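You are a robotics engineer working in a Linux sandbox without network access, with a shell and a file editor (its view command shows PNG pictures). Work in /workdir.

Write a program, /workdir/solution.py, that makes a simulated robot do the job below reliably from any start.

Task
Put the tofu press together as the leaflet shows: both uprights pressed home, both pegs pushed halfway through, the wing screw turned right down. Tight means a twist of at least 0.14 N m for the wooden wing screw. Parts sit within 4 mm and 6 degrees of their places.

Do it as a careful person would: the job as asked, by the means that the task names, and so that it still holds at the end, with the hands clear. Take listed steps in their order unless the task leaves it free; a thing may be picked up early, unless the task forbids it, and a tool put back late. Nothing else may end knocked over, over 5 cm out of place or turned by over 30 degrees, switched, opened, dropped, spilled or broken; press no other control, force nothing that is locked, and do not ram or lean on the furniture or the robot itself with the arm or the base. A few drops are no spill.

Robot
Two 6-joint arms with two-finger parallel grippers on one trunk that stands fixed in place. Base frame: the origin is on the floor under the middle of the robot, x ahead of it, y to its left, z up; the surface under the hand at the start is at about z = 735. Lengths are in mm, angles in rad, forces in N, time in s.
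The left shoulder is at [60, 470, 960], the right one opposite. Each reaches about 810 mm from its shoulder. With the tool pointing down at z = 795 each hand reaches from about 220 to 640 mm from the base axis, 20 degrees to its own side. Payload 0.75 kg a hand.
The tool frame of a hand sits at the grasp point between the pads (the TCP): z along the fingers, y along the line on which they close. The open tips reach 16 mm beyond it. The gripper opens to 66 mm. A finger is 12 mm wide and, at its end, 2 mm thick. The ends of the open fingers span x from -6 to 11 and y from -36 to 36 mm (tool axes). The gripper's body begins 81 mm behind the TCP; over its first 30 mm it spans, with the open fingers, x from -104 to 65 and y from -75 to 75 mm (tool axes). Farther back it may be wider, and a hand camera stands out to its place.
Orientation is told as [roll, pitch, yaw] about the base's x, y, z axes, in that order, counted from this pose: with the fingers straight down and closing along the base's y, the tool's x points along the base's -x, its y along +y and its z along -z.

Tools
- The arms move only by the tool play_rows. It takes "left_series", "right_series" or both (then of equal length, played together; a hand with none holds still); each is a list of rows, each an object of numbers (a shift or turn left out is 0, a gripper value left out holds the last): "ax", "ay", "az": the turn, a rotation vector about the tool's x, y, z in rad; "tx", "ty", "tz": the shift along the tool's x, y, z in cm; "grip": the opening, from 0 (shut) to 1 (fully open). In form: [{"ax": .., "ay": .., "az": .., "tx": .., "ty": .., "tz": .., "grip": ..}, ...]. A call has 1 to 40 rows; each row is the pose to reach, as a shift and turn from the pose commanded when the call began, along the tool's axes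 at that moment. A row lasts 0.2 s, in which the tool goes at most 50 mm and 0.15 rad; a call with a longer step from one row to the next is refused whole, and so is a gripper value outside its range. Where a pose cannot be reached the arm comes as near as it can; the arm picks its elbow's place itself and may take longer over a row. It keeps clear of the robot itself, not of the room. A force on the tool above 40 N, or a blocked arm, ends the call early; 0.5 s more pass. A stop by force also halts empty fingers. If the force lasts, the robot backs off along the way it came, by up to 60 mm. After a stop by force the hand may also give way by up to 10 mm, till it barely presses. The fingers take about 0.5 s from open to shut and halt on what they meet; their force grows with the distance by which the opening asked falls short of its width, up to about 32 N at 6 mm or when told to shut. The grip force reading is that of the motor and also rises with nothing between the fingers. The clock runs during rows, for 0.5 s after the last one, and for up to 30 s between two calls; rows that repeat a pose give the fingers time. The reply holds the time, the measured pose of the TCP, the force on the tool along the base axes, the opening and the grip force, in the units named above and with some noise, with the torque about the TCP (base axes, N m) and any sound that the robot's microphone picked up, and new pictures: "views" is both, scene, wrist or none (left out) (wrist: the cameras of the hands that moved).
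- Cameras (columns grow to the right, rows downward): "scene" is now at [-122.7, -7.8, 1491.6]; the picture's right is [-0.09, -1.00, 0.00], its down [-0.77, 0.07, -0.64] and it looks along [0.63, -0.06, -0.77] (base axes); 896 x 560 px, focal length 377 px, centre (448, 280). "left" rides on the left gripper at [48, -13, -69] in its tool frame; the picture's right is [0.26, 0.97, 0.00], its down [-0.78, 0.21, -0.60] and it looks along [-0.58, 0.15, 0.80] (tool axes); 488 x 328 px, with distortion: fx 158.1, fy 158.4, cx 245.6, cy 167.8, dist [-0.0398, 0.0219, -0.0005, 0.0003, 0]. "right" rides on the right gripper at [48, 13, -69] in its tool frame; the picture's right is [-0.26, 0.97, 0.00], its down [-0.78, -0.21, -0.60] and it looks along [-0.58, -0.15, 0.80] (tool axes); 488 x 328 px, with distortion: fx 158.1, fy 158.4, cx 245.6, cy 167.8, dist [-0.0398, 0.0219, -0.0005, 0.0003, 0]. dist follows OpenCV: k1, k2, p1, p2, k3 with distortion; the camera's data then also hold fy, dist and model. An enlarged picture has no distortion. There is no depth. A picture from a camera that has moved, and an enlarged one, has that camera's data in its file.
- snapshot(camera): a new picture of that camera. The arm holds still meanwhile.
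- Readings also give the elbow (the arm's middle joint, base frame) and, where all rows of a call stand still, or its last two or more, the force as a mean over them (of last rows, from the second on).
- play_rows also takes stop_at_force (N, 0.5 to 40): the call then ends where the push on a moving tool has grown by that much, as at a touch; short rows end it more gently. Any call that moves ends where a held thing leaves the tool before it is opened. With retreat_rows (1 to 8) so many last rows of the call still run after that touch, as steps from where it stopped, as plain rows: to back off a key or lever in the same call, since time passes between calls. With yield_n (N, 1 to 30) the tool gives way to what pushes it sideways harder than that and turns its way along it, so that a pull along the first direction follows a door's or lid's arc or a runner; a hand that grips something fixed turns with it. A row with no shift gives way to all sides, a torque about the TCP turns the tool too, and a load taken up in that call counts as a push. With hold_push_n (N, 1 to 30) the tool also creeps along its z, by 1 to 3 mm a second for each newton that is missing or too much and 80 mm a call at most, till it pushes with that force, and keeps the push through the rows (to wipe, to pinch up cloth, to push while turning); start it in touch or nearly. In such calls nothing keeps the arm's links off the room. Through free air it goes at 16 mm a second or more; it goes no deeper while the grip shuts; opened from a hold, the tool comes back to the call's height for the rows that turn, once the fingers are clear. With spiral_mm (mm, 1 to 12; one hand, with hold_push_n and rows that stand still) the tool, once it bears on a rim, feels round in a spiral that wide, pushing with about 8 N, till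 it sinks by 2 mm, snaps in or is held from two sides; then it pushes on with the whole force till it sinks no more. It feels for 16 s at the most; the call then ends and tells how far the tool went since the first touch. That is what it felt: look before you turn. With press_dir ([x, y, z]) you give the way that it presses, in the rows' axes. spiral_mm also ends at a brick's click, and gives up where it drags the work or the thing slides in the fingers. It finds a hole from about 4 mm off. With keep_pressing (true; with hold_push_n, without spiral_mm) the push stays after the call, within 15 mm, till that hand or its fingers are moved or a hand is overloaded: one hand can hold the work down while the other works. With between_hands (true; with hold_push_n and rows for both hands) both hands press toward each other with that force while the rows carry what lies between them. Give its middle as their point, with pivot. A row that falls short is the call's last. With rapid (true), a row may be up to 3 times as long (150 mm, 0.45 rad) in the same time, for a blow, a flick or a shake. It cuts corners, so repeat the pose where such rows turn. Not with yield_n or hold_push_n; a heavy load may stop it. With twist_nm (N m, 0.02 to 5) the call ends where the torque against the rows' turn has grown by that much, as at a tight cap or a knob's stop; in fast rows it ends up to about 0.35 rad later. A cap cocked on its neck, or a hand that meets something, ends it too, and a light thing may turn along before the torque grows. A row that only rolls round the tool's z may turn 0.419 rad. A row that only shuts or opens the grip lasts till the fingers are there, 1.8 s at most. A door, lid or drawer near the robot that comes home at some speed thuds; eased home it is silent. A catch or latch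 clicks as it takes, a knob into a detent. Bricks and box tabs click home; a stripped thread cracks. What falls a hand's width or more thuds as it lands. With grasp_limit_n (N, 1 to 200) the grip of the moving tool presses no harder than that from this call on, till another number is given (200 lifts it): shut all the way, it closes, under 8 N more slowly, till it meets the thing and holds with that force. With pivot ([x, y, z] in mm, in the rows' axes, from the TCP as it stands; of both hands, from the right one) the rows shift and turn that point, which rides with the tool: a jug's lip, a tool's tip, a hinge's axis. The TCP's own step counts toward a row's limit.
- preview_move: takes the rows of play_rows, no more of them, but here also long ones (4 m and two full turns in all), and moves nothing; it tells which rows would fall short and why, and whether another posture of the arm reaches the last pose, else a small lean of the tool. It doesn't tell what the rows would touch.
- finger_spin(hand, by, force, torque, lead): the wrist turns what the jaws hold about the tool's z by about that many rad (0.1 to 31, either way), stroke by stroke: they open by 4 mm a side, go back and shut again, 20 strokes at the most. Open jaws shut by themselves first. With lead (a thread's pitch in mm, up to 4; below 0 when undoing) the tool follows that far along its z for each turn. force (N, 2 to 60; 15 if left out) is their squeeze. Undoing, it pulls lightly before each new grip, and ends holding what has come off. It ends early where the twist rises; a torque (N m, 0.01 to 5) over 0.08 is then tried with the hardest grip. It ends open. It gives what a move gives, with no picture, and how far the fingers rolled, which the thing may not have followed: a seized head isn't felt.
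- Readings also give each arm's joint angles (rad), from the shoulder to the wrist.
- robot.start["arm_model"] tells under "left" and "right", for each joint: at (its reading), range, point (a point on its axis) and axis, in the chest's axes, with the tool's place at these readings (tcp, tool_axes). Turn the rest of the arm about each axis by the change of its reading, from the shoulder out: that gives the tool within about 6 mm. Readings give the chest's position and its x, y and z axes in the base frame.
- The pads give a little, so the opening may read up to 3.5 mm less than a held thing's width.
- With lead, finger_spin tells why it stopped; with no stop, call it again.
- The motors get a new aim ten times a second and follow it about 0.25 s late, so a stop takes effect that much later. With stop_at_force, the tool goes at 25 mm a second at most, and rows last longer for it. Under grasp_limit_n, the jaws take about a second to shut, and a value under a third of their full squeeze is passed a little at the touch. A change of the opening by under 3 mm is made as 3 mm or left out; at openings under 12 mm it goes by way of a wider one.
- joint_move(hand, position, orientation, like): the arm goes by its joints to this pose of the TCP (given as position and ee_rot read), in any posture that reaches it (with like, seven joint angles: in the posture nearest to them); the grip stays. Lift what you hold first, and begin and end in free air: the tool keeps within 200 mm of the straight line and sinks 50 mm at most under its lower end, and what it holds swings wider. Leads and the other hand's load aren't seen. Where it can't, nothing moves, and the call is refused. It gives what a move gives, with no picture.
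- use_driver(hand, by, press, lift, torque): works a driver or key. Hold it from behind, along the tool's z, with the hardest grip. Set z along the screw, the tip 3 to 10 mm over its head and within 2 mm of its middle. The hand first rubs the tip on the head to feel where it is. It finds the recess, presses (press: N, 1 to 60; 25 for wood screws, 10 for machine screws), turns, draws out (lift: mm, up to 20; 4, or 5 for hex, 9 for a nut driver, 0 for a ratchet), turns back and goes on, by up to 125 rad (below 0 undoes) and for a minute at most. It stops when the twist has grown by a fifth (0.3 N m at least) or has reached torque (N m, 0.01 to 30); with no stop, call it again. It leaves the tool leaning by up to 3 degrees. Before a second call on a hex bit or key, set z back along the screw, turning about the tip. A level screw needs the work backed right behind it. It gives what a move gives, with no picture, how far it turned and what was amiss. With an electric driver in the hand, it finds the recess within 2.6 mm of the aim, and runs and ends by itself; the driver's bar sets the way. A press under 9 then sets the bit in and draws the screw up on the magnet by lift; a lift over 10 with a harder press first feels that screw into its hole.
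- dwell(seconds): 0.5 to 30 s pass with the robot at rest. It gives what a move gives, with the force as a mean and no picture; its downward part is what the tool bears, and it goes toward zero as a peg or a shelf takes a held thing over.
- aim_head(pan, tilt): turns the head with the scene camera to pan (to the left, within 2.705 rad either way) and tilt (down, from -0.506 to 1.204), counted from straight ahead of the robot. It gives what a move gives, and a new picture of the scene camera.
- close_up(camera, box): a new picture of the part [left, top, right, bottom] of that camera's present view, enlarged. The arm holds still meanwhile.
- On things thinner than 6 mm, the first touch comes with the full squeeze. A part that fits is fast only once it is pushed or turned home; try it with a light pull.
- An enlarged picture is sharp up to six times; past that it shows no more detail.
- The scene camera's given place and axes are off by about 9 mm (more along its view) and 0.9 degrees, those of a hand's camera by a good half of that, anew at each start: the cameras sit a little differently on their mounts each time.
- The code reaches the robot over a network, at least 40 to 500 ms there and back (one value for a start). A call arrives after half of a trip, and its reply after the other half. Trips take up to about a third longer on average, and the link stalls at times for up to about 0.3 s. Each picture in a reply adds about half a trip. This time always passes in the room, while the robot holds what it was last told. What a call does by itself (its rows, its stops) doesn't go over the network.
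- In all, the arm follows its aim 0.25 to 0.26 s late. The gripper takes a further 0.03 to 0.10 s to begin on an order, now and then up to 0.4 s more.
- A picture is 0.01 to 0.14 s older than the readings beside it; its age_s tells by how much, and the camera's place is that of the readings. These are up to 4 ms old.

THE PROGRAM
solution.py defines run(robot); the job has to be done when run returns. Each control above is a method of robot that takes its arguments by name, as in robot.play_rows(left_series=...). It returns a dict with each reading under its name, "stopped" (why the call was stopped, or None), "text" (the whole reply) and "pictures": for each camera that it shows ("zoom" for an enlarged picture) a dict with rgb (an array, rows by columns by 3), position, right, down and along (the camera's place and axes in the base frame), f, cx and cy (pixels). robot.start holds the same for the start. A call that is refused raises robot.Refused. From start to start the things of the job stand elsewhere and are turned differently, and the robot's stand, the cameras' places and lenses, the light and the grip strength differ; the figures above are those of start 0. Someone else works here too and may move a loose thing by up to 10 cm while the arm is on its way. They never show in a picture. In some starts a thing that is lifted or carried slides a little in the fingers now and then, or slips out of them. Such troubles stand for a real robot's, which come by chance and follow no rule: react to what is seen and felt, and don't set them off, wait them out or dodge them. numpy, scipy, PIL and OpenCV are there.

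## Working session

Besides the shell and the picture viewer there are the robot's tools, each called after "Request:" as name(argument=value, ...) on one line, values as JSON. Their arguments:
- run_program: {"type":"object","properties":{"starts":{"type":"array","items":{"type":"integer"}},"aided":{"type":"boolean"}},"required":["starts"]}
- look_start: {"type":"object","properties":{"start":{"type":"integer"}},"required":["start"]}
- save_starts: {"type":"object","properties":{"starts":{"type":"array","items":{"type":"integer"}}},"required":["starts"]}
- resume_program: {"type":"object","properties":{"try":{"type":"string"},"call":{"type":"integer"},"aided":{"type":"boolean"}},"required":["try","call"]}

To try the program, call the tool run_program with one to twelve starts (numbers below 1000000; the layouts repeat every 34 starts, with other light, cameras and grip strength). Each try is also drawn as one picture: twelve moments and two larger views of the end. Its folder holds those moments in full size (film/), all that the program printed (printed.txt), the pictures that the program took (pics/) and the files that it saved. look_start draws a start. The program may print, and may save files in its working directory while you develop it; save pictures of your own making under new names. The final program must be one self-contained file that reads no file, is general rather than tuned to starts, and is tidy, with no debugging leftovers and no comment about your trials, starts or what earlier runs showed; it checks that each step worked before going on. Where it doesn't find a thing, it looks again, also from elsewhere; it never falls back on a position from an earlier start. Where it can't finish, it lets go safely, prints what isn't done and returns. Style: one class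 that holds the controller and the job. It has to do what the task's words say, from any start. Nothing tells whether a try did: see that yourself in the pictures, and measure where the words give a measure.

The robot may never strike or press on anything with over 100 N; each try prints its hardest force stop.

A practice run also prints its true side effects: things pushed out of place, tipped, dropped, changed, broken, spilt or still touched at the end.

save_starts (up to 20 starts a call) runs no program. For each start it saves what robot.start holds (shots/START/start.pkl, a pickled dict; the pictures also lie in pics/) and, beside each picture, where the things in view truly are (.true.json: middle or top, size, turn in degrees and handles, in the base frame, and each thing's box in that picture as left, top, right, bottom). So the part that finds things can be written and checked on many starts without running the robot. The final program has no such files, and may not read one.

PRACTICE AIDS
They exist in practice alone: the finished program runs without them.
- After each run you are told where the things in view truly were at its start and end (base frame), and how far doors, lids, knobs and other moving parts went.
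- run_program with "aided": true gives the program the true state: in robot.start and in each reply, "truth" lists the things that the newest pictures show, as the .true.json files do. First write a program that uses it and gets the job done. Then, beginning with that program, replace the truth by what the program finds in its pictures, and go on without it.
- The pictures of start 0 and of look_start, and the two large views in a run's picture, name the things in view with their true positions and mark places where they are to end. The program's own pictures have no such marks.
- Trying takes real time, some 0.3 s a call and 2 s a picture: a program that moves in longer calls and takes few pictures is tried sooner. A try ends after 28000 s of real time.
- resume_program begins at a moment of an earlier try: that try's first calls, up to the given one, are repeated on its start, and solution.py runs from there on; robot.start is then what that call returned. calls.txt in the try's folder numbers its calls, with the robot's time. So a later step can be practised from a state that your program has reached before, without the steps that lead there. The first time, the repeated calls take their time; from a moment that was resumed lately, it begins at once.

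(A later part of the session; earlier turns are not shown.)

Request:
run_program(starts=[175,178,182,190])

```text
start 175: the program ran to its end; ended at 1310 s after 809 calls; force stops 0; side effects: none; picture: runs/032_start175/film.png
truly, at the start (base frame, mm): long mould side middle [575.0, 270.0, 780.0], turned -90.0 degrees; short mould side middle [460.0, 270.0, 777.0], turned -90.0 degrees; locking peg middle [335.0, -230.0, 761.0], turned -90.0 degrees; long mould side middle [520.0, 270.0, 780.0], turned -90.0 degrees; short mould side middle [405.0, 270.0, 777.0], turned -90.0 degrees; locking peg middle [335.0, -285.0, 761.0], turned -90.0 degrees; pressing plate middle [321.0, -95.0, 766.0], turned 52.0 degrees; press beam middle [567.0, -317.0, 759.0], turned 104.0 degrees; press upright middle [328.0, 423.0, 760.0], turned 93.0 degrees; press upright middle [255.0, 233.0, 754.0], turned -180.0 degrees; wooden wing screw middle [466.0, -447.0, 762.0], turned 66.0 degrees; tofu press board middle [440.0, -30.0, 753.0], turned -90.0 degrees; tofu press base middle [490.0, -30.0, 759.0], turned -90.0 degrees
truly, at the end (base frame, mm): long mould side middle [445.0, -29.0, 798.0], turned -91.0 degrees; short mould side middle [496.0, 35.0, 801.0], turned -2.0 degrees; locking peg middle [504.0, 147.0, 751.0], turned -45.0 degrees; long mould side middle [545.0, -31.0, 798.0], turned -91.0 degrees; short mould side middle [494.0, -95.0, 801.0], turned 179.0 degrees; locking peg middle [335.0, -285.0, 761.0], turned -90.0 degrees; pressing plate middle [494.0, -32.0, 790.0], turned 89.0 degrees; pressure block middle [494.0, -32.0, 809.0], turned 131.0 degrees; press beam middle [495.0, -29.0, 859.0], turned 89.0 degrees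; press upright middle [497.0, 78.0, 824.0], turned 89.0 degrees; press upright middle [492.0, -138.0, 824.0], turned -91.0 degrees; wooden wing screw middle [466.0, -447.0, 762.0], turned 66.0 degrees; five-dot tile middle [289.0, 660.0, 740.0], turned 0.0 degrees; one-bamboo tile middle [320.0, 660.0, 740.0], turned 0.0 degrees; six-dot tile middle [258.0, 660.0, 740.0], turned -1.0 degrees; four-dot tile middle [350.0, 660.0, 740.0], turned -1.0 degrees
0.4
  look 743 all 0.83 base 0.85 0.1/0.0 | tool 0.5/0.2 | beam 0.1/0.3 0.96 | upright 0.0/0.0 0.96 | upright 0.1/0.1 0.78
 DONE beam: out -0.4 lag -0.3 aside 0.5 askew 0.6
== ck 743  t=1172.0 real=2097
## left peg
  plan peg right cost 8.7 way 0.0 direct False w8.0 pad [0. 0. 9.] tilt 0 (3.0s)
  plan peg right cost 8.9 way 0.0 direct False w8.0 pad [0. 0. 9.] tilt 0 (3.0s)
  look 748 all 0.83 base 0.81 0.1/0.0 | tool 1.3/0.1 | peg 0.4/0.5 0.87
  look 752 all 0.80 base 0.94 0.1/0.0 | tool 0.2/0.0 | peg 0.1/0.1 0.85
  settle 756 x4 False tol 1.0 miss 2.5
  grasp 757 right w8.0 gap 7.3 F23.7 tilt 1
  look 760 all 0.81 base 0.92 0.0/0.0 | tool 0.4/0.0 | peg 0.4/0.4 0.89
  meet cost 8.7 w8.0 pad [  0.   0. -34.] at [327.5 -85.7 853.7] (3.1s)
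  look 766 all 0.73 base 0.53 0.1/0.0 | tool 1.7/0.2 | tool 0.5/0.1 | peg 0.2/0.5 0.84
  settle 768 x2 False tol 2.0 miss 14.5
  look 771 all 0.73 base 0.54 0.1/0.0 | tool 0.5/0.5 | tool 0.1/0.1 | peg 0.1/0.1 0.87
  settle 775 x4 True tol 1.0 miss 1.6
  grasp 776 left w8.0 gap 7.3 F23.7 tilt 89
== ck 780 fetched t=1251.8 real=2225
  look 784 all 0.85 base 0.93 0.1/0.0 | tool 0.6/0.4 | upright 0.0/0.0 0.94 | peg 0.4/0.9 0.82
  settle 786 x2 False tol 0.6 miss 7.2
  look 788 all 0.82 base 0.80 0.1/0.0 | tool 0.2/0.2 | upright 0.0/0.0 0.93 | peg 0.2/0.1 0.81
  settle 795 x7 False tol 0.6 miss 12.8
  feed 796 45.9/7.8 39.3/4.9 F [-7.4  4.9  4.5]
  look 798 all 0.85 base 0.81 2.1/0.9 | tool 0.3/0.2 | upright 0.7/0.2 0.92 | peg 4.5/8.0 0.86
  feed 802 44.7/8.0 24.1/9.0 6.1/6.4 1.9/2.5 -4.4/3.5 F [-10.2   4.7   6.4]
  look 804 all 0.89 base 0.89 0.6/0.1 | tool 0.2/0.0 | upright 0.3/0.2 0.97 | peg 18.6/32.6 0.87
 held left peg: out 1.7 lag 15.8 aside 20.8 askew 33.3
  look 809 all 0.84 base 0.93 0.4/0.1 | peg 18.8/1.4 0.36 | upright 0.1/0.0 0.97
left peg: the peg is not where it should be
== ck 809 trouble t=1309.9 real=2348
CAP
 END far long side: out -0.4 lag -0.3 aside 0.5 askew 0.3
 END near long side: out -0.8 lag -0.8 aside 1.1 askew 0.1
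 END left short side: out -0.8 lag -0.2 aside 0.6 askew 1.0
 END right short side: out -0.7 lag -0.3 aside 0.9 askew 0.3
 END plate: out -0.9 lag -0.4 aside 1.3 askew 0.4
 END block: out -0.1 lag 0.2 aside 1.7 askew 0.8
 END left upright: out -0.7 lag -0.6 aside 0.9 askew 0.5
 END right upright: out 0.5 lag 0.6 aside 0.9 askew 0.7
 END beam: out -0.4 lag -0.3 aside 0.6 askew 0.4
 END left peg: out -17.1 lag -17.0 aside 0.6 askew 1.4
base [505.5 -28.9 771.1] -1.1 t=1309.9 calls 809 real=2348

start 178: the program ran to its end; ended at 1637 s after 945 calls; force stops 0; side effects: none; picture: runs/032_start178/film.png
truly, at the start (base frame, mm): long mould side middle [575.0, 270.0, 780.0], turned -90.0 degrees; short mould side middle [460.0, 270.0, 777.0], turned -90.0 degrees; locking peg middle [335.0, -230.0, 761.0], turned -90.0 degrees; long mould side middle [520.0, 270.0, 780.0], turned -90.0 degrees; short mould side middle [405.0, 270.0, 777.0], turned -90.0 degrees; locking peg middle [335.0, -285.0, 761.0], turned -90.0 degrees; pressing plate middle [455.0, -275.0, 766.0], turned -90.0 degrees; pressure block middle [307.0, -342.0, 775.0], turned 177.0 degrees; press beam middle [568.0, -335.0, 759.0], turned -90.0 degrees; press upright middle [366.0, 354.0, 760.0], turned 92.0 degrees; press upright middle [258.0, 214.0, 756.0], turned 180.0 degrees; wooden wing screw middle [381.0, -501.0, 749.0], turned 101.0 degrees; tofu press board middle [440.0, -30.0, 753.0], turned -90.0 degrees; tofu press base middle [490.0, -30.0, 759.0], turned -90.0 degrees; tofu press leaflet middle [744.0, -29.0, 868.0], turned -93.0 degrees
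truly, at the end (base frame, mm): long mould side middle [442.0, -32.0, 798.0], turned -89.0 degrees; short mould side middle [491.0, 35.0, 801.0], turned 1.0 degrees; locking peg middle [493.0, 77.0, 876.0], turned 91.0 degrees; long mould side middle [542.0, -30.0, 798.0], turned -89.0 degrees; short mould side middle [492.0, -96.0, 801.0], turned -179.0 degrees; locking peg middle [493.0, -139.0, 876.0], turned -88.0 degrees; pressing plate middle [491.0, -31.0, 790.0], turned -89.0 degrees; pressure block middle [490.0, -31.0, 809.0], turned -125.0 degrees; press beam middle [493.0, -31.0, 859.0], turned -90.0 degrees; press upright middle [492.0, 77.0, 824.0], turned 91.0 degrees; press upright middle [494.0, -139.0, 824.0], turned -89.0 degrees; wooden wing screw middle [493.0, -31.0, 873.0], turned -76.0 degrees; five-dot tile middle [289.0, 660.0, 740.0], turned 0.0 degrees; one-bamboo tile middle [319.0, 660.0, 740.0], turned 0.0 degrees; six-dot tile middle [258.0, 660.0, 740.0], turned -1.0 degrees; four-dot tile middle [350.0, 660.0, 740.0], turned -1.0 degrees
 stroke 910 8 halted False out 0.9 head -153 base -0.2 Tz 0.36 gap 53.0
  look 912 all 0.77 base 0.97 0.2/0.0 | tool 0.5/0.1 | wing screw 0.1/0.8 0.57
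  stroke 913 6 halted False out 0.9 head -159 base -0.2 Tz 0.37 gap 53.0
  look 915 all 0.79 base 0.93 0.1/0.1 | tool 0.3/0.2 | wing screw 0.1/0.1 0.58
  stroke 916 6 halted False out 0.8 head -164 base -0.3 Tz 0.39 gap 53.0
  look 918 all 0.80 base 0.87 0.2/0.1 | tool 0.2/0.1 | wing screw 0.1/0.2 0.61
  stroke 919 5 halted False out 0.7 head -168 base -0.3 Tz 0.61 gap 53.0
  look 923 all 0.86 base 0.98 0.2/0.0 | tool 0.6/0.1 | wing screw 0.3/2.4 0.77 | beam 0.2/0.2 0.93
 DONE wing screw: out 0.5 lag 0.5 aside 0.1 askew 0.2
== ck 923  t=1594.6 real=2753
## left peg
  look 927 all 0.86 base 0.96 0.2/0.0 | peg 0.5/0.5 0.89 | upright 0.1/0.1 0.92
 DONE left peg: out -0.3 lag -0.3 aside 0.6 askew 0.5
== ck 927  t=1605.9 real=2761
## right peg
  look 928 all 0.87 base 0.83 0.1/0.0 | peg 1.3/0.9 0.86 | upright 0.2/0.1 0.90
 PUSH right peg: out -2.4 lag -2.4 aside 0.8 askew 0.9
  look 932 all 0.87 base 0.89 0.0/0.0 | tool 1.1/0.2 | peg 0.0/0.0 0.87
  look 935 all 0.86 base 0.87 0.1/0.0 | tool 0.8/0.1 | peg 0.1/0.1 0.86
  grasp 937 right w8.0 gap 7.4 F33.1 tilt 20
 held right peg: out 0.3 lag 0.4 aside 1.0 askew 1.1
  look 944 all 0.87 base 0.83 0.0/0.0 | peg 0.3/1.8 0.87 | upright 0.1/0.1 0.90
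 DONE right peg: out 0.4 lag 0.6 aside 0.7 askew 1.8
== ck 944  t=1636.3 real=2788
  look 945 all 0.92 base 0.94 0.1/0.0 | long side 0.0/0.0 0.00 | long side 0.2/0.7 0.95 | short side 0.4/0.5 0.84 | short side 0.1/0.3 0.90 | plate 0.2/0.1 0.96 | block 0.1/0.2 0.97 | upright 0.1/0.1 0.89 | upright 0.3/0.1 0.94 | beam 0.5/0.1 0.97 | peg 0.5/0.2 0.90 | peg 0.3/0.1 0.89 | wing screw 0.3/0.6 0.84
The tofu press is put together.
 END far long side: out -0.9 lag -0.6 aside 0.6 askew 1.6
 END near long side: out -1.1 lag -0.3 aside 0.8 askew 1.1
 END left short side: out -1.1 lag -0.1 aside 1.0 askew 0.8
 END right short side: out -0.8 lag -0.6 aside 0.9 askew 0.5
 END plate: out -0.4 lag -0.3 aside 1.4 askew 0.5
 END block: out -0.5 lag -0.2 aside 1.7 askew 0.8
 END left upright: out -0.4 lag -0.3 aside 0.6 askew 0.4
 END right upright: out 0.1 lag 0.2 aside 0.3 askew 0.3
 END beam: out -0.1 lag 0.3 aside 0.7 askew 0.5
 END left peg: out -0.7 lag -0.7 aside 0.8 askew 0.7
 END right peg: out 0.1 lag 0.3 aside 0.9 askew 1.9
 END wing screw: out 0.4 lag 0.4 aside 0.4 askew 0.2
base [489.1 -42.4 771.3] -0.3 t=1636.3 calls 945 real=2790

start 182: the program ran to its end; ended at 1994 s after 1131 calls; force stops 0; side effects: none; picture: runs/032_start182/film.png
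truly, at the start (base frame, mm): long mould side middle [675.0, 320.0, 780.0], turned -90.0 degrees; short mould side middle [560.0, 320.0, 777.0], turned -90.0 degrees; locking peg middle [435.0, -180.0, 761.0], turned -90.0 degrees; long mould side middle [620.0, 320.0, 780.0], turned -90.0 degrees; short mould side middle [505.0, 320.0, 777.0], turned -90.0 degrees; locking peg middle [435.0, -235.0, 761.0], turned -90.0 degrees; pressing plate middle [555.0, -225.0, 766.0], turned -90.0 degrees; pressure block middle [383.0, -385.0, 775.0], turned 150.0 degrees; press beam middle [675.0, -379.0, 759.0], turned -100.0 degrees; press upright middle [423.0, 456.0, 760.0], turned 94.0 degrees; press upright middle [445.0, 322.0, 818.0], turned -81.0 degrees; wooden wing screw middle [459.0, -303.0, 762.0], turned -75.0 degrees; tofu press board middle [540.0, 20.0, 753.0], turned -90.0 degrees; tofu press base middle [590.0, 20.0, 759.0], turned -90.0 degrees
truly, at the end (base frame, mm): long mould side middle [641.0, 22.0, 798.0], turned -91.0 degrees; short mould side middle [591.0, 88.0, 801.0], turned 0.0 degrees; locking peg middle [591.0, 130.0, 876.0], turned 90.0 degrees; long mould side middle [540.0, 23.0, 798.0], turned -91.0 degrees; short mould side middle [589.0, -43.0, 801.0], turned -1.0 degrees; locking peg middle [588.0, -86.0, 876.0], turned -91.0 degrees; pressing plate middle [592.0, 23.0, 790.0], turned -91.0 degrees; pressure block middle [592.0, 23.0, 809.0], turned -83.0 degrees; press beam middle [590.0, 22.0, 859.0], turned -91.0 degrees; press upright middle [591.0, 130.0, 824.0], turned 89.0 degrees; press upright middle [589.0, -86.0, 824.0], turned 89.0 degrees; wooden wing screw middle [590.0, 22.0, 873.0], turned 90.0 degrees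; nine-dot tile middle [298.0, 710.0, 740.0], turned 0.0 degrees; seven-dot tile middle [328.0, 710.0, 740.0], turned 0.0 degrees; eight-dot tile middle [267.0, 710.0, 740.0], turned 0.0 degrees; six-dot tile middle [358.0, 710.0, 740.0], turned -1.0 degrees
6 6 halted False out 0.2 head -3 base -1.3 Tz 1.19 gap 52.8
  look 1090 all 0.84 base 0.99 0.7/0.5 | tool 0.3/0.1 | wing screw 0.1/2.2 0.87 | beam 0.1/0.2 0.96
 DONE wing screw: out 0.3 lag 0.3 aside 0.2 askew 0.1
== ck 1090  t=1911.6 real=3008
## left peg
  look 1094 all 0.89 base 1.00 0.1/0.0 | peg 2.9/0.3 0.86 | upright 0.1/0.0 0.95
 PUSH left peg: out 3.1 lag 3.1 aside 0.6 askew 0.3
  look 1098 all 0.87 base 0.12 0.0/0.0 | tool 0.5/0.1 | peg 0.1/0.1 0.85
  look 1101 all 0.87 base 0.12 0.0/0.0 | tool 0.4/0.0 | peg 0.1/0.0 0.84
  settle 1104 x3 True tol 1.0 miss 0.9
  grasp 1105 left w8.0 gap 7.2 F32.9 tilt 80
 held left peg: out 0.8 lag 0.8 aside 0.6 askew 0.6
  look 1111 all 0.89 base 1.00 0.0/0.0 | peg 0.9/0.9 0.88 | upright 0.0/0.0 0.95
 DONE left peg: out -0.1 lag -0.1 aside 0.6 askew 0.9
== ck 1111  t=1957.6 real=3078
## right peg
  look 1112 all 0.90 base 0.98 0.1/0.0 | peg 1.8/0.8 0.90 | upright 0.1/0.0 0.91
 PUSH right peg: out -2.5 lag -2.4 aside 0.7 askew 0.8
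  look 1116 all 0.90 base 0.00 0.0/0.0 | tool 0.6/0.1 | peg 0.1/0.1 0.89
  look 1119 all 0.91 base 0.00 0.0/0.0 | tool 0.2/0.0 | peg 0.0/0.0 0.88
  grasp 1122 right w8.0 gap 7.2 F32.9 tilt 70
  settle 1125 x3 True tol 1.0 miss 1.3
 held right peg: out -0.1 lag -0.1 aside 1.2 askew 0.8
  look 1130 all 0.91 base 0.98 0.0/0.0 | peg 0.4/0.5 0.91 | upright 0.1/0.0 0.92
 DONE right peg: out 0.3 lag 0.3 aside 0.6 askew 0.5
== ck 1130  t=1993.4 real=3136
  look 1131 all 0.93 base 0.98 0.0/0.0 | long side 0.0/0.0 0.52 | long side 0.1/0.1 0.97 | short side 0.5/0.4 0.89 | short side 0.1/0.4 0.90 | plate 0.1/0.2 0.69 | block 0.0/0.1 0.94 | upright 0.1/0.1 0.96 | upright 0.0/0.1 0.95 | beam 0.3/0.4 0.98 | peg 0.1/0.2 0.91 | peg 0.1/0.2 0.93 | wing screw 0.2/0.1 0.85
The tofu press is put together.
 END far long side: out -1.0 lag -0.7 aside 0.7 askew 0.5
 END near long side: out -1.1 lag -1.0 aside 0.9 askew 0.3
 END left short side: out -0.8 lag -0.5 aside 0.6 askew 0.7
 END right short side: out 0.1 lag 1.1 aside 0.3 askew 1.0
 END plate: out -3.0 lag -0.8 aside 1.5 askew 2.5
 END block: out -1.0 lag -0.8 aside 1.7 askew 0.4
 END left upright: out -0.4 lag -0.4 aside 0.5 askew 0.3
 END right upright: out -0.5 lag -0.5 aside 0.9 askew 0.2
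 END beam: out -0.1 lag 0.5 aside 0.6 askew 0.6
 END left peg: out -0.2 lag -0.1 aside 0.6 askew 1.1
 END right peg: out 0.3 lag 0.4 aside 0.6 askew 0.7
 END wing screw: out 0.1 lag 0.1 aside 0.4 askew 0.2
base [603.8  10.2 771.3] -1.8 t=1993.4 calls 1131 real=3139

start 190: the program ran to its end; ended at 1623 s after 974 calls; force stops 0; side effects: none; picture: runs/032_start190/film.png
truly, at the start (base frame, mm): long mould side middle [625.0, 220.0, 780.0], turned -90.0 degrees; short mould side middle [510.0, 220.0, 777.0], turned -90.0 degrees; locking peg middle [385.0, -280.0, 761.0], turned -90.0 degrees; long mould side middle [570.0, 220.0, 780.0], turned -90.0 degrees; short mould side middle [455.0, 220.0, 777.0], turned -90.0 degrees; locking peg middle [385.0, -335.0, 761.0], turned -90.0 degrees; pressing plate middle [366.0, -185.0, 766.0], turned -137.0 degrees; pressure block middle [472.0, -469.0, 775.0], turned -78.0 degrees; press beam middle [618.0, -385.0, 759.0], turned -90.0 degrees; press upright middle [304.0, 285.0, 754.0], turned -175.0 degrees; press upright middle [415.0, 255.0, 760.0], turned 89.0 degrees; wooden wing screw middle [537.0, -465.0, 762.0], turned -116.0 degrees; tofu press board middle [490.0, -80.0, 753.0], turned -90.0 degrees; tofu press base middle [540.0, -80.0, 759.0], turned -90.0 degrees; three-dot tile middle [461.0, 610.0, 740.0], turned 1.0 degrees; four-bamboo tile middle [430.0, 610.0, 740.0], turned -1.0 degrees
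truly, at the end (base frame, mm): long mould side middle [501.0, -81.0, 798.0], turned -87.0 degrees; short mould side middle [555.0, -143.0, 801.0], turned -177.0 degrees; locking peg middle [545.0, 29.0, 876.0], turned -87.0 degrees; long mould side middle [601.0, -75.0, 798.0], turned -87.0 degrees; short mould side middle [547.0, -12.0, 801.0], turned 4.0 degrees; locking peg middle [557.0, -186.0, 876.0], turned -85.0 degrees; pressing plate middle [551.0, -76.0, 790.0], turned 94.0 degrees; pressure block middle [551.0, -75.0, 809.0], turned 60.0 degrees; press beam middle [551.0, -77.0, 859.0], turned -87.0 degrees; press upright middle [557.0, -186.0, 824.0], turned 93.0 degrees; press upright middle [545.0, 30.0, 824.0], turned 93.0 degrees; wooden wing screw middle [551.0, -77.0, 873.0], turned 92.0 degrees; six-dot tile middle [308.0, 610.0, 740.0], turned -1.0 degrees; seven-dot tile middle [278.0, 610.0, 740.0], turned 0.0 degrees; five-dot tile middle [339.0, 610.0, 740.0], turned 0.0 degrees; nine-dot tile middle [248.0, 610.0, 740.0], turned 0.0 degrees
z 0.00 gap 53.0
  look 948 all 0.78 base 0.96 0.1/0.0 | tool 0.4/0.1 | wing screw 0.2/0.3 0.75
  stroke 949 8 halted False out 0.6 head 31 base 2.9 Tz 0.06 gap 53.0
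  look 951 all 0.81 base 0.95 0.2/0.0 | tool 0.3/0.2 | wing screw 0.1/0.1 0.72
  stroke 952 8 halted False out 0.6 head 24 base 2.9 Tz 0.19 gap 53.0
  look 954 all 0.80 base 0.96 0.0/0.0 | tool 0.2/0.2 | wing screw 0.2/0.3 0.74
  stroke 955 8 halted False out 0.6 head 16 base 2.9 Tz 0.33 gap 53.0
  look 957 all 0.79 base 0.97 0.1/0.0 | tool 0.2/0.1 | wing screw 0.1/0.1 0.66
  stroke 958 6 halted False out 0.6 head 10 base 2.9 Tz 0.38 gap 53.0
  look 960 all 0.80 base 0.95 0.2/0.0 | tool 0.3/0.1 | wing screw 0.2/0.3 0.71
  stroke 961 5 halted False out 0.6 head 5 base 2.9 Tz 0.36 gap 53.0
  look 963 all 0.79 base 0.96 0.1/0.0 | tool 0.2/0.0 | wing screw 0.2/0.3 0.68
  stroke 964 6 halted False out 0.5 head 1 base 2.9 Tz 0.86 gap 53.3
  look 968 all 0.83 base 0.96 0.2/0.0 | tool 0.6/0.1 | wing screw 0.1/1.0 0.86 | beam 0.0/0.2 0.89
 DONE wing screw: out 0.5 lag 0.5 aside 0.1 askew 0.0
== ck 968  t=1611.6 real=2784
## left peg
  look 972 all 0.81 base 0.90 0.2/0.0 | peg 0.2/0.3 0.89 | upright 0.2/0.0 0.85
 DONE left peg: out 0.3 lag 0.3 aside 0.7 askew 0.3
== ck 972  t=1621.8 real=2792
## right peg
  look 973 all 0.83 base 0.96 0.1/0.0 | peg 0.7/1.9 0.90 | upright 0.0/0.0 0.95
 DONE right peg: out -0.8 lag -0.6 aside 0.7 askew 1.9
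== ck 973  t=1621.8 real=2794
  look 974 all 0.92 base 0.96 0.0/0.0 | long side 0.0/0.0 0.12 | long side 0.1/0.1 0.97 | short side 1.2/0.8 0.89 | short side 0.4/0.6 0.85 | plate 0.4/0.1 0.99 | block 0.1/0.1 0.91 | upright 0.1/0.1 0.89 | upright 0.1/0.0 0.93 | beam 1.0/0.2 0.98 | peg 0.3/0.1 0.89 | peg 0.1/0.1 0.91 | wing screw 0.3/0.4 0.74
The tofu press is put together.
 END far long side: out -0.7 lag -0.4 aside 0.4 askew 0.3
 END near long side: out -1.0 lag -0.7 aside 0.8 askew 0.2
 END left short side: out -1.1 lag -0.3 aside 0.7 askew 0.7
 END right short side: out 0.0 lag 1.3 aside 0.8 askew 1.1
 END plate: out -0.1 lag 0.3 aside 2.0 askew 0.7
 END block: out -0.1 lag 0.3 aside 1.3 askew 1.0
 END left upright: out -0.6 lag -0.6 aside 0.8 askew 0.1
 END right upright: out -0.3 lag -0.2 aside 0.1 askew 0.7
 END beam: out -0.1 lag 0.1 aside 0.7 askew 0.4
 END left peg: out 0.1 lag 0.1 aside 0.9 askew 0.2
 END right peg: out -0.9 lag -0.8 aside 0.7 askew 1.9
 END wing screw: out 0.4 lag 0.4 aside 0.6 askew 0.1
base [546.9 -87.4 771.4] 2.9 t=1621.8 calls 974 real=2795
```

```bash
cd /workdir; cat lg.sh; for s in 175 178 182 190; do echo "=== $s"; grep -nE "^[a-z].*: |STOPPED|SOUND|LAY|no meeting|forget|TAMP|NONE|^  find" runs/032_start$s/printed.txt | cut -c1-150; done
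```

```text
grep -v "^  look\|settle\|held \|END\|stroke\|== ck [0-9]* fetched\|== ck [0-9]*  t\|best_match [0-9]* base\|  feed\|  forget" runs/$1/printed.txt | sed 's/ t=.*real=.*//; s/ ([0-9.]*s)$//' | awk '{k=$0; gsub(/[-0-9. ]+/,"",k); if (k ~ /NONE/ && seen[k]++>1) next; print}' | cut -c1-130
=== 175
1:  find 7 beam [ 578.  -315.7  759.6] [-0. -0.  1.] 0.93
2:  find 8 plate [331.8 -93.8 766.7] [-0. -0.  1.] 0.91
3:  find 9 upright [339.2 425.  759.7] [-0.7  0.7 -0. ] 0.91
4:  find 10 upright [266.6 234.9 753.2] [ 0. -1. -0.] 0.93
5:  find 11 block [ 476.8 -331.1  774.3] [ 0. -0.  1.] 0.88
6:  find 12 wing screw [ 476.5 -445.4  762.1] [ 0.9 -0.4 -0.2] 0.76
176:   SOUND 440 heard: snap
187:right upright: the fingers missed the upright
195:right upright: the fingers missed the upright
203:right upright: the fingers missed the upright
211:right upright: the fingers missed the upright
221:right upright: the fingers missed the upright
229:right upright: the fingers missed the upright
237:right upright: the fingers missed the upright
245:right upright: the fingers missed the upright
255:right upright: the fingers missed the upright
274:   SOUND 694 heard: snap
323:left peg: the peg is not where it should be
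=== 178
1:  find 7 beam [ 560.2 -347.4  758.9] [ 0. -0.  1.] 0.96
2:  find 8 plate [ 447.4 -285.8  766.6] [-0.  0.  1.] 0.93
3:  find 9 upright [256.2 205.5 756.5] [-0.4  0.9 -0.2] 0.95
4:  find 10 upright [366.6 344.2 760.4] [-0.2  1.  -0. ] 0.91
5:  find 11 block [ 299.4 -351.5  774.1] [ 0. -0.  1.] 0.86
6:  find 12 wing screw [ 368.8 -511.4  747.9] [1.  0.3 0.2] 0.61
162:   SOUND 378 heard: snap
175:right upright: the right arm has no free way
180:right upright: the right arm has no free way
185:right upright: the right arm has no free way
190:right upright: the right arm has no free way
193:  LAY ASIDE 418
211:   SOUND 478 heard: snap
=== 182
1:  find 7 beam [ 679.6 -392.5  759.3] [-0. -0.  1.] 0.94
2:  find 8 plate [ 562.9 -235.9  766.3] [-0.  0.  1.] 0.94
3:  find 9 upright [445.9 448.2 760.1] [-0.9  0.3 -0. ] 0.89
4:  find 10 upright [476.5 319.3 787.8] [ 0.8  0.4 -0.3] 0.67
5:  find 11 block [ 387.8 -392.3  774.4] [ 0. -0.  1.] 0.87
6:  find 12 wing screw [ 465.4 -311.3  762.3] [-1.  -0.2 -0.2] 0.73
155:   SOUND 374 heard: snap
163:right upright: the upright is not where it was
166:  forget upright
167:  find 387 upright [456.9 423.9 766. ] [ 0.   1.  -0.3] 0.90
187:   SOUND 450 heard: snap
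=== 190
1:  find 7 beam [ 612.4 -394.9  758.8] [ 0. -0.  1.] 0.93
2:  find 8 plate [ 360.5 -193.6  766.7] [-0.  0.  1.] 0.94
3:  find 9 upright [300.9 277.3 753.8] [ 0.1 -1.  -0. ] 0.95
4:  find 10 upright [411.4 246.2 760.5] [-0.1  1.  -0. ] 0.91
5:  find 11 block [ 466.1 -478.4  774.4] [ 0. -0.  1.] 0.80
6:  find 12 wing screw [ 529.3 -472.8  766.4] [-0.9  0.4 -0.3] 0.75
160:   SOUND 415 heard: snap
188:   SOUND 489 heard: snap
263:right peg: the base is not where it was
268:right peg: the base is not where it was
273:right peg: the base is not where it was
278:right peg: the base is not where it was
287:right peg: the base is not where it was
292:right peg: the base is not where it was
```

```bash
cd /workdir; cat src/h_arm.py
```

```text
class Trouble(Exception):
    """A step did not work out; the job may try it again."""


class TofuPress:
    """Finds the parts, plans how to hold and pass them, and builds the press step by step."""

    def __init__(self, robot):
        self.robot = robot
        self.kinds = kinds_of_part()
        self.arms = [self.new_arm(side, robot.start) for side in ("left", "right")]
        self.trunk = frame(pose(), shape=trunk_shape([arm.shoulder for arm in self.arms]))
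        self.lenses = {name: Record(f=p["f"], centre=np.array([p["cx"], p["cy"]]),
                                    size=np.array(np.shape(p["rgb"])[1::-1]))
                       for name, p in robot.start["pictures"].items()}
        self.head = self.base = self.board = self.table = None
        self.parts, self.steps, self.sounds, self.failures = [], [], [], []
        self.tight = False
        self.take(robot.start)

    # ------------------------------------------------------------ where the arms truly are
    # An arm's error is 6 joint offsets, a shift of its shoulder and a 6-fold local remainder.

    LOCAL_DOUBT = np.diag(np.r_[[0.9] * 3, [0.25 * DEG] * 3] ** 2)

    def new_arm(self, side, start):
        arm = arm_geometry(start["arm_model"][side], start["chest position"])
        arm.side, arm.held, arm.opening = side, None, FULL_OPENING
        arm.q = arm.aim = np.delete(start[side + "_joint angles"], 2)
        arm.bias = np.zeros((2, 6))
        arm.error = np.zeros(15)
        arm.doubt = np.diag(np.r_[np.array([1.2, 1.2, 1.2, 2.2, 2.2, 2.2]) * DEG, 9, 9, 4, np.zeros(6)] ** 2)
        arm.doubt[9:, 9:] = self.LOCAL_DOUBT
        arm.tool = frame(pose(), shape=hand_shape(FULL_OPENING))
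        arm.eye = frame(inverse(read_pose(start, side)) @ camera_pose(start["pictures"][side]), arm.tool, name=side)
        arm.links = [frame(pose(), shape=link_shape(48, length(arm.upper))),
                     frame(pose(), shape=link_shape(40, arm.fore))]
        return arm

    def other(self, arm):
        return self.arms[arm is self.arms[0]]

    def take(self, reply):
        """Brings both arms up to date with the readings of a reply."""
        for arm in self.arms:
            counted = np.delete(reply[arm.side + "_joint angles"], 2)
            weights = np.r_[[1 / 0.1] * 3, [1 / 0.0005] * 3]
            miss = gap(forward(arm, counted)[0], read_pose(reply, arm.side))
            rows = np.vstack([jacobian(arm, counted) * weights[:, None], np.eye(6) / 0.003])
            q = counted + np.linalg.lstsq(rows, np.r_[miss * weights, np.zeros(6)], rcond=None)[0]
            fading = np.r_[np.ones(9), np.ones(6) * np.exp(-length(q - arm.q) / 0.5)]
            arm.error, arm.doubt = arm.error * fading, arm.doubt * np.outer(fading, fading)
            arm.doubt[9:, 9:] += (1 - fading[-1] ** 2) * self.LOCAL_DOUBT
            arm.q, arm.opening = q, float(reply[arm.side + "_finger_gap"])
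            arm.force = np.array(reply[arm.side + "_wrist_force"], float)
            arm.torque = np.array(reply[arm.side + "_wrist_torque"], float)
            self.pose_arm(arm)
        self.sounds += [line for line in reply["text"].splitlines() if line.startswith("heard")]
        return reply

    def pose_arm(self, arm):
        arm.tool.local = self.true_pose(arm, arm.q)
        arm.tool.shape = hand_shape(round(max(arm.opening, 0.0)))
        _, spins, points = forward(arm, arm.q + arm.error[:6])
        for link, a, b in zip(arm.links, (1, 2), (2, 3)):
            along = unit(points[b] - points[a])
            link.local = pose(points[a] + arm.error[6:9], np.c_[np.cross(spins[1], along), spins[1], along])

    def true_pose(self, arm, q):
        return nudge(shifted(forward(arm, q + arm.error[:6])[0], arm.error[6:9]), arm.error[9:])

    def posture(self, arm, tool, near=None):
        """The readings at which the tool truly has this pose."""
        q = backward(arm, shifted(nudge(tool, -arm.error[9:]), -arm.error[6:9]))[0] - arm.error[:6]
        return q if near is None else near + (q - near + np.pi) % (2 * np.pi) - np.pi

    def error_rows(self, arm):
        return np.c_[jacobian(arm, arm.q + arm.error[:6]), np.eye(6)[:, :3], np.eye(6)]

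    def tool_doubt(self, arm):
        rows = self.error_rows(arm)
        return rows @ arm.doubt @ rows.T

    def correct(self, arm, covariance):
        """Takes the tool's pose as a fit has left it into the arm's error."""
        seen, before = arm.tool.local, self.tool_doubt(arm)
        gain = arm.doubt @ self.error_rows(arm).T @ np.linalg.inv(before)
        for _ in range(3):
            arm.error = arm.error + gain @ gap(self.true_pose(arm, arm.q), seen)
        arm.doubt = arm.doubt - gain @ (before - covariance) @ gain.T
        arm.doubt = (arm.doubt + arm.doubt.T) / 2
        arm.doubt[9:, 9:] += 0.05 * self.LOCAL_DOUBT
        self.pose_arm(arm)

    # ------------------------------------------------------------ moving

    STIFFNESS = np.array([80, 280, 280, 57, 100, 16]) * 1000.0

    def lag(self, arm, q, sense):
        """How far the joints come to rest from their aim: they sag, and friction holds them back."""
        points = forward(arm, q)[2]
        far = length((points[3] - points[1])[:2]) / 550
        sag = np.array([0, 23 * far, 7, 0, 4, 0]) / 1000
        friction = np.array([1.2, 6 + 9 * far, 7, 3, 2, 3]) / 1000
        return sag - sense * friction + (arm.bias[0] * (1 - sense) + arm.bias[1] * (1 + sense)) / 2

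    def play(self, arm, aims, paces, **options):
        """Leads the motors through these aims, each at so many mm a row."""
        stations, here = [], arm.aim
        for aim, pace in zip(aims, np.broadcast_to(paces, len(aims))):
            aim = np.clip(aim, arm.limits[:, 0] + 0.02, arm.limits[:, 1] - 0.02)
            line = forward(arm, np.linspace(here, aim, 9))[0]
            steps = np.array([gap(a, b) for a, b in zip(line, line[1:])])
            longest = 8 * max(np.linalg.norm(steps[:, :3], axis=1).max(),
                              330 * np.linalg.norm(steps[:, 3:], axis=1).max())
            stations += list(np.linspace(here, aim, int(longest / pace) + 2)[1:])
            here = aim
        opening = options.pop("opening", None)
        for first in range(0, len(stations), 39):
            batch = stations[first:first + 39]
            changes = inverse(forward(arm, arm.aim)[0]) @ forward(arm, np.array(batch))[0]
            rows = [dict(zip(("tx", "ty", "tz", "ax", "ay", "az"),
                             np.r_[c[:3, 3] / 10, turn_of(c[:3, :3])].tolist())) for c in changes]
            if opening is not None:
                rows.append({**rows[-1], "grip": float(opening / FULL_OPENING)})
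            reply = self.take(self.robot.play_rows(**{arm.side + "_series": rows}, **options))
            arm.aim = self.idle_aim(arm) if reply["stopped"] else batch[-1]
            if reply["stopped"]:
                raise Trouble(f"the {arm.side} arm was stopped: {reply['stopped']}")
            if arm.held and arm.opening < max(arm.held.width - 6, 2.5):
                raise Trouble(f"the {arm.held.name} has slipped")

    def idle_aim(self, arm):
        """The aim at which the arm stays where it is and presses on nothing."""
        return arm.q - self.lag(arm, arm.q, np.zeros(6))

    def follow(self, arm, postures, pace=25.0, free=True, **options):
        """Takes the joints through these postures, making up for sag and friction. In free air it
        learns from what is left over, and ends with the aims where the joints do not creep."""
        aims, paces, here, last = [], [], arm.q, None
        for q, speed in zip(postures, np.broadcast_to(pace, len(postures))):
            sense = np.clip((q - here) / 0.002, -1, 1)
            if last is None or np.abs(sense - last)[:3].max() > 0.9:
                aims.append(here - self.lag(arm, here, sense))
                paces.append(45)
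            aims.append(q - self.lag(arm, q, sense))
            paces.append(speed)
            here, last = q, sense
        ending = [aims[-1]] + [aims[-1], here - self.lag(arm, here, last * [1, 0.4, 0.4, 1, 1, 1])] * free
        self.play(arm, aims + ending, paces + [45] * len(ending), **options)
        if free:
            left = np.clip(arm.q - here, -0.012, 0.012) * [0.5, 0.7, 0.6, 0.3, 0.4, 0.3]
            arm.bias += left * np.clip(np.abs(last) * [0.7 - 0.3 * last, 0.7 + 0.3 * last], 0, 1)
            arm.bias = np.clip(arm.bias, -0.03, 0.03)

    def slide(self, arm, target, pace=8.0, free=True):
        """Moves the tool along a straight line to a pose."""
        step = gap(arm.tool.local, target)
        count = int(max(length(step[:3]) / 12, length(step[3:]) / 0.08)) + 1
        postures = [arm.q]
        for k in range(count):
            postures.append(self.posture(arm, nudge(arm.tool.local, step * (k + 1) / count), postures[-1]))
        self.follow(arm, postures[1:], pace, free)

    def misplaced(self, arm, target, points):
        """How far points that ride with the tool are from where the target pose has them."""
        return carry(target, points) - carry(arm.tool.local, points)

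    def settle(self, arm, target, tolerance=1.0, points=(PAD,), loose=None, tries=6, pace=8.0):
        """Moves to a pose and corrects till the points are there. It is less strict along loose, and
        with each further try."""
        for k in range(tries):
            self.slide(arm, target, pace)
            miss = self.misplaced(arm, target, points)
            if loose is not None:
                miss = miss - 0.85 * np.outer(miss @ loose, loose)
            if np.linalg.norm(miss, axis=1).max() < tolerance * (1 + 0.2 * k):
                return True
        return False

    def bear(self, arm, tool, point, force):
        """Aims the motors so that the tool, stopped at this pose, exerts a force at a point."""
        q = self.posture(arm, tool, arm.q)
        rows = jacobian(arm, q)
        yielding = rows.T @ np.r_[force, np.cross(point - tool[:3, 3], force)] / self.STIFFNESS
        sense = np.linalg.solve(rows, np.r_[force, 0, 0, 0])
        sense = np.clip(4 * sense / np.abs(sense).max(), -1, 1)
        self.play(arm, [q - self.lag(arm, q, sense) + yielding] * 4, 4.0)

    def grip(self, arm, opening):
        row = {"grip": float(np.clip(opening / FULL_OPENING, 0, 1))}
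        self.take(self.robot.play_rows(**{arm.side + "_series": [row] * 2}))

    def obstacles(self, arm=None, without=()):
        """The solids that an arm must keep clear of."""
        nodes = [self.trunk, self.table, self.board, self.base] + self.parts
        if arm is not None:
            nodes += [self.other(arm).tool] + self.other(arm).links
            without = (*without, arm.held)
        return solids_of([n for n in nodes if not among(n, without)])

    def room_along(self, arm, postures, solids):
        tools = forward(arm, postures + arm.error[:6])[0]
        tools[:, :3, 3] += arm.error[6:9]
        room = hand_room(tools, arm.opening, solids, 40.0)
        if arm.held:
            skin = carry(arm.held.local, arm.held.shape.skin)
            room = np.minimum(room, clearance(carry_all(tools, skin), 0, solids, 40.0).min(1))
        return room, tools[:, :3, 3]

    def travel(self, arm, goal, margin=28.0):
        """Goes to a posture by the lowest way that keeps hand and load a margin clear of everything."""
        solids, best = self.obstacles(arm), None
        lift = np.array([0, -1.0, 0, 0, 0, 0])
        ways = [(0, 0)] + [(a, b) for a in (0.06, 0.14, 0.24, 0.38, 0.55) for b in (0.06, 0.14, 0.24, 0.38, 0.55)]
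        for up, down in sorted(ways, key=sum):
            corners = [arm.q, arm.q + up * lift, goal + down * lift, goal]
            line = np.vstack([np.linspace(a, b, int(length(b - a) / 0.03) + 2) for a, b in zip(corners, corners[1:])])
            room, places = self.room_along(arm, line, solids)
            gone = np.r_[0, np.cumsum(np.linalg.norm(np.diff(places, axis=0), axis=1))]
            wanted = np.minimum(room[0] + 0.12 * gone, room[-1] + 0.12 * (gone[-1] - gone)).clip(None, margin + 2) - 2
            lack = (wanted - room).max()
            if best is None or lack < best.lack - 1:
                best = Record(lack=lack, corners=corners[1:] if up else [goal], room=(room - np.minimum(wanted, 2)).min())
            if lack <= 0:
                break
        if best.room < -3:
            raise Trouble(f"the {arm.side} arm has no free way")
        pace = 34.0 if arm.held else 44.0
        self.follow(arm, best.corners, [0.7 * pace, pace, 0.7 * pace] if len(best.corners) > 1 else 0.9 * pace)

    def withdraw(self, arm):
        """Draws a hand out of whatever it is near, by the way with the most room."""
        solids = self.obstacles(arm)
        ways = [-arm.tool.local[:3, 2], Z, unit(Z - arm.tool.local[:3, 2]), -X]
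        lines = [np.array([self.posture(arm, shifted(arm.tool.local, d * way), arm.q) for d in (0, 8, 16, 28, 45)])
                 for way in ways]
        rooms = [self.room_along(arm, line, solids)[0] for line in lines]
        if rooms[0][0] < 20:
            merits = [np.minimum(room, 3).sum() + 0.02 * room[-1] for room in rooms]
            self.follow(arm, lines[int(np.argmax(merits))][1:], 8.0)

    def rest_pose(self, arm):
        return pose(arm.shoulder + [240, 130 * np.sign(arm.shoulder[1]), 90], TOOL_DOWN)

    def sync(self, arm, tool):
        """Goes to a pose by the joints, after which the motors' aim is known exactly."""
        aim = backward(arm, tool)[0]
        self.take(self.robot.joint_move(
            hand=arm.side, position=tool[:3, 3].tolist(), like=np.insert(aim, 2, 0).tolist(),
            orientation=Rotation.from_matrix(tool[:3, :3] @ TOOL_DOWN).as_euler("xyz").tolist()))
        arm.aim = aim

    def park(self, arm):
        rest = self.rest_pose(arm)
        if length(arm.q - backward(arm, rest)[0]) > 0.15:
            self.travel(arm, backward(arm, rest)[0])
            self.sync(arm, rest)
```

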